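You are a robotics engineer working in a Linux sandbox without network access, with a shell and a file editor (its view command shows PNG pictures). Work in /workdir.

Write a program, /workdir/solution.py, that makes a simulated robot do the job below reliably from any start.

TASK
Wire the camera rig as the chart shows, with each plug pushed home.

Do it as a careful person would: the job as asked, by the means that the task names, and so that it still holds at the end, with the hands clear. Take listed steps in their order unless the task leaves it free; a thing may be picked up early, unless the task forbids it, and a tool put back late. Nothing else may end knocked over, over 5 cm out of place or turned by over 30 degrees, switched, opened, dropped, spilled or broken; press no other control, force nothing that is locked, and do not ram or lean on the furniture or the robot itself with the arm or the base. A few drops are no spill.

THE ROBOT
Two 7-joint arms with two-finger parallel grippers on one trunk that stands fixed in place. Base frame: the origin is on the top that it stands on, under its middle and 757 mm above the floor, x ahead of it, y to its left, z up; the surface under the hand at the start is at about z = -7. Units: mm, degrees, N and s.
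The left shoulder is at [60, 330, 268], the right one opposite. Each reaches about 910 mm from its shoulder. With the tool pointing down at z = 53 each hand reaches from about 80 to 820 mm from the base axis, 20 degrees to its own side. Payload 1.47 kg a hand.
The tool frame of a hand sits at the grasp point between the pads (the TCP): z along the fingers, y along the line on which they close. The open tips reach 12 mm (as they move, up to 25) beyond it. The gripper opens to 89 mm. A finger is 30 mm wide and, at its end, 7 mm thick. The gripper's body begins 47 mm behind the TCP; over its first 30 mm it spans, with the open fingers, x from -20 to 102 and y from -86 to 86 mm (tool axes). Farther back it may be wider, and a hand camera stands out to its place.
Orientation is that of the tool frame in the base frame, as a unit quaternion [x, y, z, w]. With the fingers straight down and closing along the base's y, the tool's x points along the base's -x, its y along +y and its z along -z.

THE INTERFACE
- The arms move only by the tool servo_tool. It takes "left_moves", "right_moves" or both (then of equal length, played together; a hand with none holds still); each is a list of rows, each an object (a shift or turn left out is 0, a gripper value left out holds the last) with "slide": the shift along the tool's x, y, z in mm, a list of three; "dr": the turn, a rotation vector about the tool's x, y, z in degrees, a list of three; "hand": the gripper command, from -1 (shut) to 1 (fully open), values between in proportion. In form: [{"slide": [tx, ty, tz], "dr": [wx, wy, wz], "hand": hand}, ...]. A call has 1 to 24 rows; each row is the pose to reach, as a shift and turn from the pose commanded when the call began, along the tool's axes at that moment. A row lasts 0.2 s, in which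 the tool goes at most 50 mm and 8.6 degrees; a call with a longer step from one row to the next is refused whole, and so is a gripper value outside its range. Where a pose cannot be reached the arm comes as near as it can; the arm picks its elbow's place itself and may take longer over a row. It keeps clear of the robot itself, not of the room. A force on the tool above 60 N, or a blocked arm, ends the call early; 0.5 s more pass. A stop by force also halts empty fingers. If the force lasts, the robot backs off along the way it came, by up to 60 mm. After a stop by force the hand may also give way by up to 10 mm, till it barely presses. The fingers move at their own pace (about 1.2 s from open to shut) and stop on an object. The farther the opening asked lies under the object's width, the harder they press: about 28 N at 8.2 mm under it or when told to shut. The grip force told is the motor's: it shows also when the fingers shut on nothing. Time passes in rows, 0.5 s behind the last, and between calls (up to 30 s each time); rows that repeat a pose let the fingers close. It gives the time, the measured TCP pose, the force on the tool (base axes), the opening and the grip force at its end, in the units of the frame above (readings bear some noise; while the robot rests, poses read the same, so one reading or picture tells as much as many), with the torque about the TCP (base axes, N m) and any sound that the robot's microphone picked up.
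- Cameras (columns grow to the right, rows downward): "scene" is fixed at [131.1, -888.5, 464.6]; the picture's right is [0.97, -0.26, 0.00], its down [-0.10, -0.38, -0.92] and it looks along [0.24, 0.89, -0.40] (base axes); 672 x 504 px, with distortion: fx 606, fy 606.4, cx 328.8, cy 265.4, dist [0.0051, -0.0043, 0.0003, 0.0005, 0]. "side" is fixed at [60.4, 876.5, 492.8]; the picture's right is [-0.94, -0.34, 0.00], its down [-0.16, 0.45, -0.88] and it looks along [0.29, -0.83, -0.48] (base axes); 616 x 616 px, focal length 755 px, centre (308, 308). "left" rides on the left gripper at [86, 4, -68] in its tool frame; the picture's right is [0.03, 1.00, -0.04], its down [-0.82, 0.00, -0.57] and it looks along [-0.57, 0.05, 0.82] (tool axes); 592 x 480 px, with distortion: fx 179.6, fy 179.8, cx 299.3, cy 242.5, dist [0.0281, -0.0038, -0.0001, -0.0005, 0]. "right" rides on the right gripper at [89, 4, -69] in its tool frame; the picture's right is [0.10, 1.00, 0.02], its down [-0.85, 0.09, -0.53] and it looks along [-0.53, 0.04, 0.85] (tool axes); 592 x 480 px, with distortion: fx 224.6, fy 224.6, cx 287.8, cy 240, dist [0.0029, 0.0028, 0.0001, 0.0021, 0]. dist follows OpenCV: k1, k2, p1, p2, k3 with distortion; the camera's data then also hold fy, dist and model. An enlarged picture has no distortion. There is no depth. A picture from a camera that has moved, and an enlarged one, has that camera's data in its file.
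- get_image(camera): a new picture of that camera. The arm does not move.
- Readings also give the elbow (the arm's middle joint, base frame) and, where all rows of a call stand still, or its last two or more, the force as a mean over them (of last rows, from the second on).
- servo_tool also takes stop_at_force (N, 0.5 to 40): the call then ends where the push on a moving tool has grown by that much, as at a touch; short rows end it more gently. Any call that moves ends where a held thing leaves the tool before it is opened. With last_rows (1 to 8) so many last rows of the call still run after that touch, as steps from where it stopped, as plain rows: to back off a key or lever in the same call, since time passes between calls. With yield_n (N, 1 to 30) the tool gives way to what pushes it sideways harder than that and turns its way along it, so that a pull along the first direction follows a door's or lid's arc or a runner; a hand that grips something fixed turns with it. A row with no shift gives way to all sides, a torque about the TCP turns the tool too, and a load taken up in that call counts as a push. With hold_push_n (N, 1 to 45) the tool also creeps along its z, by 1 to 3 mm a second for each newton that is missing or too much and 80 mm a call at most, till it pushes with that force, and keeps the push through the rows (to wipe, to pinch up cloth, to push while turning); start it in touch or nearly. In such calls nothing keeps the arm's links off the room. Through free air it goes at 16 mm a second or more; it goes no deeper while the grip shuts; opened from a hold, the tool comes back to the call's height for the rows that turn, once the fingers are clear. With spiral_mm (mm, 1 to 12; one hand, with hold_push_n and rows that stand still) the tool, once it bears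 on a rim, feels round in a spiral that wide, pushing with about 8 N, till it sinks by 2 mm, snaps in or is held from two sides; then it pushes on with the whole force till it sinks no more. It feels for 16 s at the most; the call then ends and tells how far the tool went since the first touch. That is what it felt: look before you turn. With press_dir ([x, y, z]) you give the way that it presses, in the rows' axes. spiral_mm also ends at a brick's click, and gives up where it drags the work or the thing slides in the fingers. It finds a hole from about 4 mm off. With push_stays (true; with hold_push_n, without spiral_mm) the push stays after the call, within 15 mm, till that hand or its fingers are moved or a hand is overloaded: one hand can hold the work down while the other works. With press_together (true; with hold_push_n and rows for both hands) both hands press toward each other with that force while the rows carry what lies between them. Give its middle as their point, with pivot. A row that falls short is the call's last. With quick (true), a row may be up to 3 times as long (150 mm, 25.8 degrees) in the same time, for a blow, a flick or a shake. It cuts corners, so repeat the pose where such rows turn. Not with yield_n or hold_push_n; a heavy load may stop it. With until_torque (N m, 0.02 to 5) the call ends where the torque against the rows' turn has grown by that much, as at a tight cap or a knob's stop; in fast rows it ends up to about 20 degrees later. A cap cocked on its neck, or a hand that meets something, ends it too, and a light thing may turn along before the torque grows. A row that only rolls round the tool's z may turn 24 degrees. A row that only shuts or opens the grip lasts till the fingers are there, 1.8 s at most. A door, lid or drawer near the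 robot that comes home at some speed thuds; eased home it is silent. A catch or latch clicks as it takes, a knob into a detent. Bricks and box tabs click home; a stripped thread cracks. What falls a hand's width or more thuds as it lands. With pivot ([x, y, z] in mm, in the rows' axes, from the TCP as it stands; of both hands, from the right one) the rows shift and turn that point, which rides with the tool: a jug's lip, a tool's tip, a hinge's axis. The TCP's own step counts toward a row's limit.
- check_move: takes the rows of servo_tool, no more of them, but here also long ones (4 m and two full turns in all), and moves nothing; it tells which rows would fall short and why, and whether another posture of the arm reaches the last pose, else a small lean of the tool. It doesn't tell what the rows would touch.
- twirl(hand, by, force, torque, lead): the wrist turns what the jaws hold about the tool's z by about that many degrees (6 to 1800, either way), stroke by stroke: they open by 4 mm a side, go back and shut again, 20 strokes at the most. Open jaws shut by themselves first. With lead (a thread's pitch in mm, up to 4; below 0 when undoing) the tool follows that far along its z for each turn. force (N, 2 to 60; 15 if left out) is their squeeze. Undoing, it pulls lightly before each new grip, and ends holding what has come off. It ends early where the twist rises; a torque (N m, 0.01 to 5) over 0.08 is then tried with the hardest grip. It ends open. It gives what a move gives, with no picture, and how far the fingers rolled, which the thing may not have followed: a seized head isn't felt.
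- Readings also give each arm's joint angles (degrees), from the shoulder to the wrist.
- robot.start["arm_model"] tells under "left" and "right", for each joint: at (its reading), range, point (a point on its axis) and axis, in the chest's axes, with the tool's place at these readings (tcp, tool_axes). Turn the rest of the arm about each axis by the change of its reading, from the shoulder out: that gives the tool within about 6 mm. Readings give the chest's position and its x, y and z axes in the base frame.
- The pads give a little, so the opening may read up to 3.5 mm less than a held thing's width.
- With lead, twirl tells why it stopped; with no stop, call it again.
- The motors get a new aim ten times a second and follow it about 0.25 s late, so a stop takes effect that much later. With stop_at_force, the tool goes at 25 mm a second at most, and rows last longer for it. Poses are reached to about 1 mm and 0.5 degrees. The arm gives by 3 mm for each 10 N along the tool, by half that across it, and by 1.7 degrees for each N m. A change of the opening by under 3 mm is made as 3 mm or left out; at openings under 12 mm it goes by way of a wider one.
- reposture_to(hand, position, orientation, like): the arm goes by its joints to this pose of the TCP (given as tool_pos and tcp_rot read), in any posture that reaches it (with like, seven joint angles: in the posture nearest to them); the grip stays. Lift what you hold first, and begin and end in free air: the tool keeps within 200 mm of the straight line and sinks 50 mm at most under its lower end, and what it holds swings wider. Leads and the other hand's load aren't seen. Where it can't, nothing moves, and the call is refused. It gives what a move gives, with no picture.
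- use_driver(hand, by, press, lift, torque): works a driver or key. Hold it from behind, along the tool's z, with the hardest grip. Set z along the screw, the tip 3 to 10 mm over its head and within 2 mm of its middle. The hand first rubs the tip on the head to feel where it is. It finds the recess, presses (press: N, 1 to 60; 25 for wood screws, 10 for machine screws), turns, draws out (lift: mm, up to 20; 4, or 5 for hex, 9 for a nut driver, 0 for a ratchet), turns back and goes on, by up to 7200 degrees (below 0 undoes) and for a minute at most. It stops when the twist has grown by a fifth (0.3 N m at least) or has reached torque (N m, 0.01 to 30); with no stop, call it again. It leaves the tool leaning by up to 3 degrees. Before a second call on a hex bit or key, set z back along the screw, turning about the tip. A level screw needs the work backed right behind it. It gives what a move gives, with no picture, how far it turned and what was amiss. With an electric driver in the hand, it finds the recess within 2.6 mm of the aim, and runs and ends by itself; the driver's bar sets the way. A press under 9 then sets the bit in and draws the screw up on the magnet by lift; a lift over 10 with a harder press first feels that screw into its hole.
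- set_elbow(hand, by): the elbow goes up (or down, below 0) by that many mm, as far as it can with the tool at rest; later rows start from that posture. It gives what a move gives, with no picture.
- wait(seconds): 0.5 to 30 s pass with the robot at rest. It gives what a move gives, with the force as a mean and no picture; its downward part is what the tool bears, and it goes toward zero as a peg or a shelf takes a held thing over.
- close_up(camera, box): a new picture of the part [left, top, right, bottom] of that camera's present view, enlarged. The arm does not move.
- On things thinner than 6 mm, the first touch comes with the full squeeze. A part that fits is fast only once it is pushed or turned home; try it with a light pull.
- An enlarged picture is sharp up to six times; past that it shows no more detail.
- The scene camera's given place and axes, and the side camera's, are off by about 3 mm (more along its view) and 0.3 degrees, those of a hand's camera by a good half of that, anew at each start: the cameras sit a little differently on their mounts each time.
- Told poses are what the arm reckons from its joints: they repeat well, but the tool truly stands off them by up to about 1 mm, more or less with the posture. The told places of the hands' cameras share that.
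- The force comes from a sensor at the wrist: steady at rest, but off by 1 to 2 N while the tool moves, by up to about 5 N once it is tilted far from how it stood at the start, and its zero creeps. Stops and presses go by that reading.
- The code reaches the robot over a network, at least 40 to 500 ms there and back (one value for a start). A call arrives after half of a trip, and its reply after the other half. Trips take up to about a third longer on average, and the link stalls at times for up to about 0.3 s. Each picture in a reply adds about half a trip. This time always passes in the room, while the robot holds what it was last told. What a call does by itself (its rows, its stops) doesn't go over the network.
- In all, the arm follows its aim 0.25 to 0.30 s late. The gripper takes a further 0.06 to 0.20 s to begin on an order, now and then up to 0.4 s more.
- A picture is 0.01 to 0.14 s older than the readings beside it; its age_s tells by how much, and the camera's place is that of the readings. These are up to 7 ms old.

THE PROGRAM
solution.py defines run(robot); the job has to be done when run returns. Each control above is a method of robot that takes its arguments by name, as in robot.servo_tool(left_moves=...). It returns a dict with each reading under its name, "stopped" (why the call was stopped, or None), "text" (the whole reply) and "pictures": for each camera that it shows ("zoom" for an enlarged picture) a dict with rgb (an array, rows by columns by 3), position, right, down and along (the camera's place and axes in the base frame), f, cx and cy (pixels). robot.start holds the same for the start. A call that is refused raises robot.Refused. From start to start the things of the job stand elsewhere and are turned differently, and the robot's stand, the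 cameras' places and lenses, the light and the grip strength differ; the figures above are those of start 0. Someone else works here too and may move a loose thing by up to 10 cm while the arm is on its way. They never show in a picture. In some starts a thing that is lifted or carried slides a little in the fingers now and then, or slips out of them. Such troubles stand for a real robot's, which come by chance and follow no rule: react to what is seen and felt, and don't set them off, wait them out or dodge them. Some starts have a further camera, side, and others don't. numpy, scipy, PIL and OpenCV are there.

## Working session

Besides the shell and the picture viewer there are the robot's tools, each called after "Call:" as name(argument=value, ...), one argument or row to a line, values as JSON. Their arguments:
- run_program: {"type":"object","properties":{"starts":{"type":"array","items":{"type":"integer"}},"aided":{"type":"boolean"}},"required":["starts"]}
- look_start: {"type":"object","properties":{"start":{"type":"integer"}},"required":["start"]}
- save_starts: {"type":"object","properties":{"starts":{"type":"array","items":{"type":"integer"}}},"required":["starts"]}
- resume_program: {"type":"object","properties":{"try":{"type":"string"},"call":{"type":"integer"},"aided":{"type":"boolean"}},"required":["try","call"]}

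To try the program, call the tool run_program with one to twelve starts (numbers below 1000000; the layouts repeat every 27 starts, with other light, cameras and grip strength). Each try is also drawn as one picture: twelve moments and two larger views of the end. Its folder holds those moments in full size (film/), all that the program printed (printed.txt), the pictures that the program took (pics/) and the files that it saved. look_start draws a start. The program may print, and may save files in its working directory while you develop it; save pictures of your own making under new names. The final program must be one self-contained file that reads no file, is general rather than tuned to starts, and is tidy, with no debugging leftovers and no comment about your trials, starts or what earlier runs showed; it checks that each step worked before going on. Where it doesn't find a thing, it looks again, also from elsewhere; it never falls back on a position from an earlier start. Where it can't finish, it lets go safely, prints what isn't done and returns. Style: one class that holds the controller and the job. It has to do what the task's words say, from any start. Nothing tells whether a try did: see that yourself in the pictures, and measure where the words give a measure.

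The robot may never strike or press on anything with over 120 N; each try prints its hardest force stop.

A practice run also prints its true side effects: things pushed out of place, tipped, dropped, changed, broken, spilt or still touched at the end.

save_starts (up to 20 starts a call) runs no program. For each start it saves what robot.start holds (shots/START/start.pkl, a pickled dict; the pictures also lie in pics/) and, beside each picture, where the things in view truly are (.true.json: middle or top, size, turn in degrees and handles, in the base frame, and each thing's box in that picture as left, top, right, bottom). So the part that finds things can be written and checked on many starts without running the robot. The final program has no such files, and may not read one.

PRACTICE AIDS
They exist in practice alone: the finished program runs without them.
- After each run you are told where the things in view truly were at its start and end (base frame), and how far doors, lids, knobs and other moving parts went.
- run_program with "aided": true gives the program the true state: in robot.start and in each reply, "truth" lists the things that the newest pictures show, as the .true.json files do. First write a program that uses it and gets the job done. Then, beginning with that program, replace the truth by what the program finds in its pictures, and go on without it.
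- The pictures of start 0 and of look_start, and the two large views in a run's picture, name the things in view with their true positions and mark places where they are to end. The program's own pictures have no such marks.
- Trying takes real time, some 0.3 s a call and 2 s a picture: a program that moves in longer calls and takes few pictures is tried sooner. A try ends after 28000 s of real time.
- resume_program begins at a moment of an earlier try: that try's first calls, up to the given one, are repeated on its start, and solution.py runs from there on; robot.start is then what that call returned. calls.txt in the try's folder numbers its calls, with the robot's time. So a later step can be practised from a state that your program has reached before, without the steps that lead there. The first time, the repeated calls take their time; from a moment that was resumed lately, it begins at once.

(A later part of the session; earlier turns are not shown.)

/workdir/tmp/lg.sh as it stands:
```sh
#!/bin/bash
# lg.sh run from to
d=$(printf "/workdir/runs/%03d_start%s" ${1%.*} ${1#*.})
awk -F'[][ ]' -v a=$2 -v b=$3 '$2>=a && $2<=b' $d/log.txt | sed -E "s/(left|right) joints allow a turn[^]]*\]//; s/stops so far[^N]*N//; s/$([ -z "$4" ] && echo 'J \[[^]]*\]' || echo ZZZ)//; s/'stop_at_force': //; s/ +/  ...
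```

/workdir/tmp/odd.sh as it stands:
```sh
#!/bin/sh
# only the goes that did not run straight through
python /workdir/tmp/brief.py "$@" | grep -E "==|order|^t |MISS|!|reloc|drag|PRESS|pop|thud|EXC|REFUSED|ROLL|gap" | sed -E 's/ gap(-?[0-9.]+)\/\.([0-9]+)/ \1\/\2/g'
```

```bash
cd /workdir; tmp/odd.sh runs/017* | sed -E 's/( -?[0-9.]+\/[0-9]+){10,}//' | cut -c1-190; grep -B8 -A22 REFUSED runs/017_start52/log.txt | cut -c1-220 | grep -v '^ '
```

```text
== runs/017_start32
< choose_order [green, white, black, red, blue, yellow]
148 whi(439,53,12) 0.00>USB 2 L207@0 L-cord-out-drag
182 whi(424,-88,71) 0.76>USB 2 c.46(z2,p-6,r-3) L590@-50 !grip MISS
218 whi(391,-138,42) 0.00>USB 2 L145@-0 !grip MISS
254 whi(460,-55,42) 0.00>USB 2 L134@0 Rb-cord-out-drag
300 whi(365,-86,59) 0.87>USB 2 c.49(z7,p-2,r38) L493@45 L H(-13,-1,-8).96 !insert
340 whi(441,-13,3) 0.00>USB 2 L134@0 !grip MISS
373 whi(441,-13,9) 0.00>USB 2 L136@-0 !grip MISS
435 bla(428,-52,-46) 1.12>DC IN R-cord-out-reloc
509 red(417,187,-31) 1.32>STOP c.74 MISS
516 red(417,187,-31) 1.32>STOP L-cord-reloc
561 blu(361,309,55) 1.32>USB 1 c.93 L6@0 L !carry !insert
659 yel(407,-181,35) 1.01>FORCE R-cord-out-drag
672 yel(320,-234,62) 1.34>FORCE c.80 L56@0 L H(-1,1,0).95 P(4,1,1) snap
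728 whi(412,65,35) 1.06>USB 2 c.76(z5,p-14,r-1) L105@-30 L-out H(15,3,2).39 !insert
755 whi(405,3,4) 0.84>USB 2 L17@0 !grip MISS
788 whi(412,5,5) 0.79>USB 2 L7@0 R-cord-drag
806 whi(411,25,21) 0.80>USB 2 c.90(z3,p-9,r-5) L83@-25 L-out !carry !insert !carry
835 whi(396,13,21) 0.86>USB 2 L2@0 R-cord-reloc
854 whi(368,-35,-7) 0.80>USB 2 L4@0 R-cord-reloc
881 whi(353,-54,-8) 0.85>USB 2 c.77(z4,p0,r-24) L24@0 !grip MISS
932 whi(358,-52,-7) 0.86>USB 2 c.75(z4,p1,r-23) L26@-25 !grip MISS
968 whi(355,-48,-6) 0.77>USB 2 L3@0 R-cord-reloc
988 whi(320,1,14) 0.85>USB 2 c.91(z5,p-2,r-26) L52@0 !grip MISS
1007 whi(321,5,17) 0.84>USB 2 c.90(z5,p-2,r-18) L56@-30 !grip MISS
1027 whi(322,6,18) 0.84>USB 2 L1@0 R-cord-reloc
1054 whi(352,-61,-25) 0.87>USB 2 L3@0 R-cord-reloc
1089 whi(434,24,-54) 0.00>USB 2 L33@0 !grip MISS
1130 whi(416,30,10) 0.80>USB 2 c.90(z3,p-3,r-16) L39@-20 !grip MISS
1150 whi(416,30,13) 0.85>USB 2 L11@0 R-cord-drag
1169 whi(332,7,25) 0.91>USB 2 L4@0 R-cord-reloc
1188 whi(360,-45,-16) 0.80>USB 2 L5@0 R-cord-reloc
1207 whi(397,44,22) 0.86>USB 2 L8@0 !grip MISS
1225 whi(397,44,22) 0.83>USB 2 L1@0 L-cord-drag
1243 whi(317,-25,22) 0.92>USB 2 L6@0 R-cord-reloc
t 2686 ])} real 2942 cpu 67
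== runs/017_start33
< choose_order [green, blue, red, black, white, yellow]
126 red(339,98,-10) 1.33>STOP BUT c.60 L !carry !insert
268 whi(429,-115,38) 1.11>USB 2 L2@0 R-cord-out-reloc
324 yel(475,-536,-58) 1.20>LOAD CEL c.91 R H(-0,-0,0).79 snap
t 723 1])} real 922 cpu 16
== runs/017_start34
< choose_order [red, black, green, white, blue, yellow]
126 bla(472,-34,-27) 1.23>DC IN R-cord-reloc
246 whi(437,26,38) 1.09>USB 2 L-cord-out-drag
373 yel(515,-364,-44) 1.27>LOAD CEL R-cord-reloc
388 yel(465,-320,-39) 1.30>LOAD CEL c.86 R H(-1,1,-1).96 P(4,1,0) snap
t 817 ])} real 1072 cpu 16
== runs/017_start35
< choose_order [green, white, black, blue, red, yellow]
92 whi(367,-215,-1) 1.34>CAMERA B c.88 R H(-1,1,-4).82 P(12,-2,-4) !push H(-5,2,1).77 P(3,0,1) snap
124 whi(396,-131,64) 1.17>USB 2 c.76 MISS
133 whi(396,-131,64) 1.16>USB 2 R-cord-out-drag
200 bla(468,-43,-23) 1.25>DC IN L4@0 R-cord-reloc
361 yel(386,-310,-4) 1.32>FORCE c.71 MISS
394 yel(382,-315,22) 1.23>FORCE Rb-cord-out-drag
410 yel(269,-413,42) 1.32>FORCE c.86 Rb H(0,1,-1).87 P(3,-1,0) snap
t 873 ])} real 1164 cpu 17
== runs/017_start37
< choose_order [black, white, green, blue, yellow, red]
177 gre(282,-133,-74) 0.99>NETWORK L26@0 !grip MISS
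236 blu(463,437,31) 1.24>CAMERA A L-cord-reloc
385 red(361,371,18) 1.00>STOP BUT L14@0 L-cord-out-drag
398 red(301,397,16) 1.33>STOP BUT c.66 L25@0 Lb H(-1,1,-2).98 P(8,-2,0) snap
t 856 ])} real 1076 cpu 18
== runs/017_start39
< choose_order [black, green, white, red, blue, yellow]
143 whi(433,-1,21) 1.33>USB 2 R-cord-reloc
178 red(362,283,7) 1.24>STOP c.52 MISS
308 yel(295,-236,-76) 1.33>LOAD CEL c.75 L1@0 R H(0,1,-1).98 snap
t 721  ])} real 910 cpu 16
== runs/017_start40
< choose_order [green, blue, yellow, white, red, black]
 !reach
118 blu(240,317,61) 1.33>CAMERA A c.82 R-reloc
164 yel(430,-271,-54) 1.27>FORCE L14@0 R-cord-drag
250 whi(353,25,60) 1.29>USB 2 L3@0 L-cord-out-drag
383 bla(302,53,-13) 1.20>DC IN c.66(z2,p-1,r19) L H(-0,2,-2).87 P(3,0,0) snap
t 835 ])} real 1058 cpu 16
== runs/017_start41
< choose_order [green, white, black, red, blue, yellow]
114 whi(412,-102,38) 1.18>USB 2 c.71 L327@40 R H(-15,-2,-6).52 !insert
133 whi(377,-212,5) 1.15>USB 2 c.72 L292@35 R H(-18,0,-2).71 !insert
152 whi(368,-269,-5) 1.12>USB 2 c.72 L312@35 R H(-8,0,-3).79 !insert
171 whi(397,-118,25) 1.24>USB 2 c.82(z1,p-4,r-1) L45@-20 R-out H(-0,1,-1).73 !insert
191 whi(411,-223,-4) 1.23>USB 2 L8@0 R-cord-reloc
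265 bla(430,-130,52) 0.89>DC IN L116@0 !grip MISS
285 bla(432,-141,50) 0.89>DC IN L110@0 !grip MISS
302 bla(431,-138,48) 0.83>DC IN L112@0 !grip MISS
321 bla(429,-142,52) 0.91>DC IN L117@0 !grip MISS
341 bla(428,-140,54) 0.90>DC IN R-cord-out-drag
415 red(460,75,-62) 1.33>STOP L1@0 L-cord-reloc
471 blu(481,233,7) 0.81>USB 1 L-cord-out-drag
561 yel(333,-470,-62) 1.24>LOAD CEL c.79 R H(-1,1,-1).94 P(5,-1,1) snap
t 1287 ])} real 1521 cpu 25
== runs/017_start43
< choose_order [black, green, white, red, blue, yellow]
166 whi(455,55,27) 1.28>USB 2 L1@0 L-cord-reloc
270 blu(346,458,2) 0.90>USB 1 L-cord-out-reloc
358 yel(435,-287,-39) 1.30>LOAD CEL c.79 R H(1,0,2).83 P(7,1,1) snap
t 942 ])} real 1091 cpu 16
== runs/017_start51
< choose_order [red, black, green, blue, white, yellow]
 !reach
195 blu(380,335,-52) 1.06>USB 1 Lb-cord-out-reloc
234 blu(364,160,-25) 1.34>USB 1 c.88 L H(-0,1,-7).79 P(3,-1,0) !FORCE snap
282 blu(416,394,52) 0.82>CAMERA A c.72 MISS
295 blu(417,397,53) 0.83>CAMERA A L5@-0 L-cord-out-drag
330 whi(389,-97,5) 1.32>CAMERA B L3@0 R-cord-out-drag
343 whi(285,32,48) 1.34>USB 2 c.73 L139@20 L H(-12,-0,-5).81 !insert
404 yel(196,-253,-38) 1.32>FORCE L11@0 L-cord-drag !reach !reach
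443 yel(162,-256,-91) 1.33>LOAD CEL !reach !reach !reach !reach !reach !reach !reach !reach MISS
456 yel(162,-256,-91) 1.33>LOAD CEL !reach !reach !reach !reach !reach !reach !reach !reach MISS
469 yel(162,-256,-91) 1.33>LOAD CEL !reach !reach !reach !reach !reach !reach !reach !reach MISS
482 yel(162,-256,-91) 1.33>LOAD CEL !reach !reach !reach !reach !reach !reach !reach !reach MISS
495 yel(162,-256,-91) 1.33>LOAD CEL !reach !reach !reach !reach !reach !reach !reach !reach MISS
508 yel(162,-256,-91) 1.33>LOAD CEL !reach !reach !reach !reach !reach !reach !reach !reach MISS
521 yel(162,-256,-91) 1.33>LOAD CEL !reach !reach !reach !reach !reach !reach !reach !reach MISS
558 yel(161,-256,-91) 1.33>LOAD CEL !reach !reach !reach !reach !reach !reach !reach !reach MISS
571 yel(162,-256,-91) 1.33>LOAD CEL !reach !reach !reach !reach !reach !reach !reach !reach MISS
584 yel(162,-256,-91) 1.32>LOAD CEL !reach !reach !reach !reach !reach !reach !reach !reach MISS
597 yel(162,-256,-91) 1.33>LOAD CEL !reach !reach !reach !reach !reach !reach !reach !reach MISS
610 yel(161,-256,-91) 1.33>LOAD CEL !reach !reach !reach !reach !reach !reach !reach !reach MISS
623 yel(162,-256,-91) 1.33>LOAD CEL !reach !reach !reach !reach !reach !reach !reach !reach MISS
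636 yel(162,-256,-91) 1.33>LOAD CEL !reach !reach !reach !reach !reach !reach !reach !reach MISS
673 yel(162,-256,-91) 1.33>LOAD CEL !reach !reach !reach !reach !reach !reach !reach !reach MISS
686 yel(162,-256,-91) 1.33>LOAD CEL !reach !reach !reach !reach !reach !reach !reach !reach MISS
699 yel(162,-256,-91) 1.33>LOAD CEL !reach !reach !reach !reach !reach !reach !reach !reach MISS
712 yel(162,-256,-91) 1.33>LOAD CEL !reach !reach !reach !reach !reach !reach !reach !reach MISS
725 yel(162,-256,-91) 1.33>LOAD CEL !reach !reach !reach !reach !reach !reach !reach !reach MISS
738 yel(161,-256,-91) 1.32>LOAD CEL !reach !reach !reach !reach !reach !reach !reach !reach MISS
751 yel(162,-256,-91) 1.33>LOAD CEL !reach !reach !reach !reach !reach !reach !reach !reach MISS
789 yel(162,-256,-91) 1.32>LOAD CEL !reach !reach !reach !reach !reach !reach !reach !reach MISS
802 yel(162,-256,-91) 1.32>LOAD CEL !reach !reach !reach !reach !reach !reach !reach !reach MISS
815 yel(162,-256,-91) 1.33>LOAD CEL !reach !reach !reach !reach !reach !reach !reach !reach MISS
828 yel(162,-256,-91) 1.33>LOAD CEL !reach !reach !reach !reach !reach !reach !reach !reach MISS
841 yel(161,-256,-91) 1.33>LOAD CEL !reach !reach !reach !reach !reach !reach !reach !reach MISS
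854 yel(161,-256,-91) 1.33>LOAD CEL !reach !reach !reach !reach !reach !reach !reach !reach MISS
867 yel(162,-256,-91) 1.32>LOAD CEL !reach !reach !reach !reach !reach !reach !reach !reach MISS
t 1923 ])} real 1655 cpu 33
== runs/017_start52
< choose_order [black, green, yellow, white, red, blue]
165 yel(330,-334,-55) 1.30>LOAD CEL c.85 R H(-1,1,-1).89 P(11,-2,-1) REFUSED EXC Tra
187 whi(394,-13,10) 1.15>CAMERA B R-cord-out-drag
314 blu(350,297,-48) 1.08>USB 1 Lb-cord-out-reloc
353 blu(375,347,51) 0.99>CAMERA A c.78 MISS
360 blu(375,347,51) 0.99>CAMERA A L20@-0 L-cord-out-drag
373 blu(273,219,62) 1.34>CAMERA A c.84 L H(-0,2,-4).92 P(6,0,2) snap
417 yel(405,-412,-8) 1.16>LOAD CEL L4@0 !grip MISS
429 yel(405,-413,-7) 1.13>LOAD CEL L1@0 R-cord-reloc !carry !carry
449 yel(405,-411,3) 1.12>LOAD CEL L1@0 R-cord-reloc !carry !carry
472 yel(405,-412,4) 0.88>LOAD CEL MISS
488 yel(316,-181,78) 0.88>LOAD CEL c.10(z6,p12,r-14) MISS
514 yel(406,-399,1) 1.20>LOAD CEL R-cord-reloc
529 yel(350,-355,-14) 1.28>LOAD CEL c.82 R H(-0,1,-1).87 snap
t 1084 ])} real 1319 cpu 23
== runs/017_start54
< choose_order [black, green, blue, white, red, yellow]
216 whi(414,-16,40) 1.33>USB 2 R-cord-reloc
260 red(194,231,18) 1.34>STOP BUT c.63 !reach R-reloc
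313 red(262,212,27) 1.19>STOP L11@0 !grip MISS
327 red(268,220,-46) 1.29>STOP c.67 L5@0 L-out H(-1,1,-1).88 P(6,0,0) !FORCE !push H(-2,-1,-3).98 P(6,2,2) snap
426 yel(364,-350,-57) 1.30>LOAD CEL c.84 R H(-1,1,-1).98 P(6,0,0) snap
t 868 ])} real 1200 cpu 16
[174 292] < fetch {hand=right grip=[ 323.5 -325.8 25.8 -54.3 0. 0. ] part=body direct=True roll=0.00 back_out=0 behind=0 drag=False cost=0.33 slide=0.00 middle=[ 8.6 -0. -20.5]}
[175 298]    . r 13 {'stop_at_force': 10.0} [331.3, -389.4, 52.4] F [0.2, 0.4, 0.3] w 12.9 20.8 J [19, -18, -37, 167, -22, 30, -172]
[175 298] < carry True
[176 298]   fit look_in_hand [-0.6  0.1  0.8  0.  -1.   0. ] 0.89 true None
[176 298] < look_in_hand {tip=[ 38. 0.1 -20.2] pitch=-1.01}
[177 301]    . r 6 {'stop_at_force': 10.0} [382.2, -393.3, 54.3] F [0.3, 0.0, 0.4] w 12.9 21.0 J [35, -9, -48, 157, -14, 29, -176]
[178 304]    . r 11 {'stop_at_force': 4.0} [390.0, -394.3, 53.4] F [1.1, -0.6, 0.1] w 12.9 20.7 J [44, -8, -58, 156, -14, 29, -176] stopped in row 11 (right hand): the force on the tool changed by as much as was asked; t
[179 317]    . r 3 {'hold_push_n': 6.0, 'spiral_mm': 4} [401.5, -396.7, 51.9] F [-2.3, -0.8, -4.3] w 12.2 20.6 J [88, -13, -102, 146, -17, 42, -175] the right tool went since the first touch: [10.8, -2.4, -0.8]
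[180 317] REFUSED servo_tool row 1 steps farther than a row can; nothing moved
[180 317] EXC Traceback (most recent call last):
```

```bash
cd /workdir && tmp/lg.sh 17.51 404 456 j | grep -v free_place | cut -c1-250; python tmp/show.py a 3 620 400 017.51:404p,443p,440p 017.32:46p,120p,148p,218p,300p,373p,728p,806p,881p
```

```text
[404 901] < search [{colour=yellow pose=[ 196.4 -252.6 -1.5 -37.7 0. 0. ] score=1.32} {colour=yellow pose=[ 193. -281.3 -1.5 -24.4 0. 0. ] score=1.11}]
[404 901] > plug_in [{colour=yellow pose=[ 196.4 -252.6 -1.5 -37.7 0. 0. ] score=1.32} {name=FORCE colour=yellow place=[420.2 -69.1 25.1] filled=False}]
[405 907] . r 13 [280.6 -591.1 280.0] F [0.3 -0.4 0.5] w 28.5 0.1 J [21 -50 -50 131 -36 87 -135]
[406 912] . l 21 [67.2 -148.9 142.9] F [-0.4 0.0 0.8] w 38.4 0.1 J [49 10 42 122 -9 50 -107]
[407 912] landing 11 [0. 0. 0.] 9.0
[409 915] . l 1 [67.1 -148.8 142.6] F [-0.8 0.0 0.7] w 17.1 0.1 J [49 10 42 122 -9 50 -107]
[410 916] . l 5 [66.1 -150.3 38.3] F [-0.5 0.1 1.0] w 17.1 0.1 J [54 24 35 125 -23 37 -97]
[411 919] . l 9 {4.0} [66.5 -149.7 18.1] F [-0.7 0.2 0.9] w 17.1 0.1 J [56 27 33 125 -26 34 -95]
[412 921] . l 1 [66.5 -149.7 18.0] F [-0.3 0.4 0.8] w 2.8 26.7 J [56 27 33 125 -26 34 -95]
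[412 921] < grip True
[412 921] < fetch {hand=left grip=[ 66.2 -150. 17.2 -22.7 0. 0. ] part=cord direct=False roll=0.00 back_out=0 behind=166.30 drag=True cost=10.47 slide=0.00}
[413 924] . l 11 {6.0} [68.3 -96.7 22.8] F [-0.6 -0.2 0.6] w 2.8 26.9 J [48 19 39 137 -24 30 -107] left hand out of reach approached as far as the arm can: row 7 (row 7: the arm would meet the robot's body; s
[414 925] . l 1 [68.3 -96.8 22.8] F [-0.3 -0.2 0.4] w 20.1 0.0 J [48 19 39 137 -24 30 -106]
[415 932] . l 13 {np.float64(6.0)} [67.7 -96.4 140.6] F [-0.9 0.3 0.8] w 20.1 0.0 J [40 -2 49 134 2 48 -126]
[416 933] . l 20 [81.8 -50.8 151.0] F [-0.4 0.0 0.8] w 20.1 0.1 J [41 -15 45 142 14 50 -131] left hand out of reach approached as far as the arm can: row 2 (row 2: the arm would meet the robot's body; s
[417 937] . r 13 [278.0 -142.3 371.8] F [0.4 -0.2 0.3] w 28.5 0.0 J [48 -32 -9 121 3 95 -124]
[420 943] . r 13 [280.5 -588.3 280.1] F [0.1 -0.2 0.0] w 28.5 0.0 J [21 -51 -50 131 -36 87 -134]
[421 946] . l 11 [354.2 149.2 371.3] F [-0.8 -0.3 0.4] w 20.1 0.1 J [26 -18 3 110 3 96 -166]
[423 946] < search [{colour=yellow pose=[ 179.4 -219.9 -1.5 -53. 0. 0. ] score=1.34} {colour=yellow pose=[ 156.6 -258.1 -1.5 -39.7 0. 0. ] score=0.90}]
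[423 946] > plug_in [{colour=yellow pose=[ 179.4 -219.9 -1.5 -53. 0. 0. ] score=1.34} {name=FORCE colour=yellow place=[420.2 -69.1 25.1] filled=False}]
[424 950] . l 13 [172.3 -212.9 141.4] F [-0.6 -0.1 1.1] w 20.1 0.1 J [53 24 28 104 -13 56 -146]
[426 952] . l 3 [236.5 -164.0 142.2] F [-0.1 0.1 0.8] w 20.1 0.0 J [44 18 28 112 -10 53 -156]
[427 952] fit close_look [-2.3 -0. -0.6 0.1 1. -0.9] 0.69 true None
[427 952] < close_look {colour=yellow pose=[ 178.8 -218.4 -1.5 -52.2 0. -0.9]}
[427 952] landing 0 [0. 0. 0.] 9.0
[429 954] . l 1 [237.0 -164.1 142.1] F [-0.6 0.2 0.9] w 20.1 0.1 J [44 18 28 111 -10 54 -156]
[430 957] . l 7 [173.2 -211.3 39.1] F [-0.3 0.2 0.5] w 20.1 0.0 J [54 34 26 108 -21 43 -140]
[431 959] . l 9 {4.0} [173.1 -211.1 18.5] F [-0.5 0.1 0.6] w 20.1 0.0 J [55 36 25 108 -22 42 -139]
[432 961] . l 1 [173.4 -211.0 18.7] F [-0.4 0.2 0.4] w 12.7 26.5 J [55 36 25 108 -22 41 -139]
[432 961] < grip True
[432 961] < fetch {hand=left grip=[ 173.3 -211.3 18.2 -52.2 0. 0. ] part=body direct=True roll=0.00 back_out=0 behind=0 drag=False cost=1.47 slide=0.00 middle=[ 9.2 -0. -20.2]}
[433 974] . l 17 {10.0} [329.2 -44.8 43.9] F [-0.4 0.2 0.6] w 12.4 27.2 J [37 17 17 130 -9 34 -134]
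[433 974] < carry True
[434 974] fit look_in_hand [ 0.1 -0.3 1. 0.2 -0.3 -0.1] 0.91 true None
[434 974] < look_in_hand {tip=[ 38.9 -0.2 -19.3] pitch=-0.30}
[435 977] . l 5 {10.0} [376.9 -57.1 45.8] F [-0.8 -0.1 0.6] w 12.4 26.3 J [35 23 16 121 -10 37 -137]
[436 981] . l 13 {4.0} [386.4 -60.3 44.5] F [-1.3 0.0 0.6] w 12.4 27.4 J [35 24 16 119 -10 38 -137] stopped in row 13 FORCE
[437 988] . l 3 {'hold_push_n': 6.0 'spiral_mm': 4} [396.2 -62.5 45.8] F [-2.0 0.0 0.5] w 12.4 27.0 J [33 26 17 115 -10 42 -139] went: [9.3 -2.1 1.3] heard: snap stopped in row 3 it sank and bears again or is h
[437 988] < push True
[437 988] < insert True
[438 990] . l 1 [396.2 -62.5 45.8] F [-0.8 0.2 0.6] w 22.0 0.2 J [33 26 17 115 -10 42 -139]
[439 994] . l 10 {np.float64(6.0)} [396.5 -62.8 142.2] F [-0.6 -0.2 0.5] w 22.3 0.1 J [31 17 20 111 -6 56 -142]
[440 999] . l 18 [279.7 589.9 280.7] F [-0.5 -0.1 0.6] w 22.0 0.2 J [-12 -32 -30 133 -16 76 -154]
[441 1002] . r 13 [277.4 -139.9 372.7] F [0.0 -0.6 0.3] w 28.5 0.0 J [48 -32 -9 121 3 95 -124]
[443 1002] < search [{colour=yellow pose=[ 161.7 -255.9 -1.5 -90.9 0. 0. ] score=1.33}]
[443 1002] > plug_in [{colour=yellow pose=[ 161.7 -255.9 -1.5 -90.9 0. 0. ] score=1.33} {name=LOAD CELL colour=yellow place=[ 347.5 -344.5 24.8] filled=False}]
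[444 1007] . r 13 [281.1 -592.4 280.3] F [-0.1 -0.3 0.1] w 28.5 0.1 J [21 -50 -51 131 -36 87 -135]
[445 1013] . l 22 [179.0 -116.4 157.4] F [-0.2 -0.1 0.8] w 22.0 0.1 J [176 -39 -90 122 -44 65 -148] left hand out of reach approached as far as the arm can: row 20 (row 20: joint 1 at its end (1 is at the shou
[446 1014] . l 22 [180.9 -118.9 157.8] F [-0.2 0.3 0.6] w 22.0 0.1 J [176 -38 -91 122 -43 64 -140] left hand out of reach approached as far as the arm can: row 2 (row 2: joint 1 at its end (1 is at the should
[447 1015] . l 5 [180.9 -118.6 158.1] F [-0.6 0.4 1.0] w 22.0 0.1 J [176 -36 -91 122 -42 63 -141] left hand out of reach approached as far as the arm can: row 1 (row 1: joint 1 at its end (1 is at the should
[448 1017] . l 22 [182.8 -120.4 159.3] F [-0.6 0.2 0.7] w 22.0 0.1 J [175 -38 -90 122 -43 64 -132] left hand out of reach approached as far as the arm can: row 2 (row 2: joint 1 at its end (1 is at the should
[449 1018] . l 6 [182.4 -120.7 159.1] F [-0.6 0.3 0.8] w 22.0 0.0 J [175 -36 -91 122 -42 63 -134] left hand out of reach approached as far as the arm can: row 1 (row 1: joint 1 at its end (1 is at the should
[450 1019] . l 22 [183.7 -122.4 159.9] F [-0.5 0.2 0.6] w 22.0 0.1 J [175 -38 -90 122 -44 64 -123] left hand out of reach approached as far as the arm can: row 2 (row 2: joint 1 at its end (1 is at the should
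[451 1020] . l 22 [185.3 -124.6 160.7] F [-0.4 -0.2 0.8] w 22.0 0.1 J [175 -38 -90 122 -45 64 -114] left hand out of reach approached as far as the arm can: row 2 (row 2: joint 1 at its end (1 is at the should
[452 1021] . l 8 [186.6 -125.1 160.6] F [-0.4 0.1 0.5] w 22.0 0.1 J [175 -38 -90 122 -45 63 -115] left hand out of reach approached as far as the arm can: row 1 (row 1: joint 1 at its end (1 is at the should
[452 1021] < fetch None
[453 1027] . l 20 [279.8 588.3 283.5] F [-0.8 0.3 0.8] w 22.0 0.0 J [58 -90 -46 126 -61 125 -107]
[454 1030] . r 13 [279.0 -140.1 372.2] F [0.3 -0.4 0.1] w 28.5 0.0 J [49 -32 -10 121 2 95 -124]
[456 1030] < search [{colour=yellow pose=[ 161.7 -256.1 -1.5 -91.1 0. 0. ] score=1.33}]
[456 1030] > plug_in [{colour=yellow pose=[ 161.7 -256.1 -1.5 -91.1 0. 0. ] score=1.33} {name=LOAD CELL colour=yellow place=[ 347.5 -344.5 24.8] filled=False}]
```

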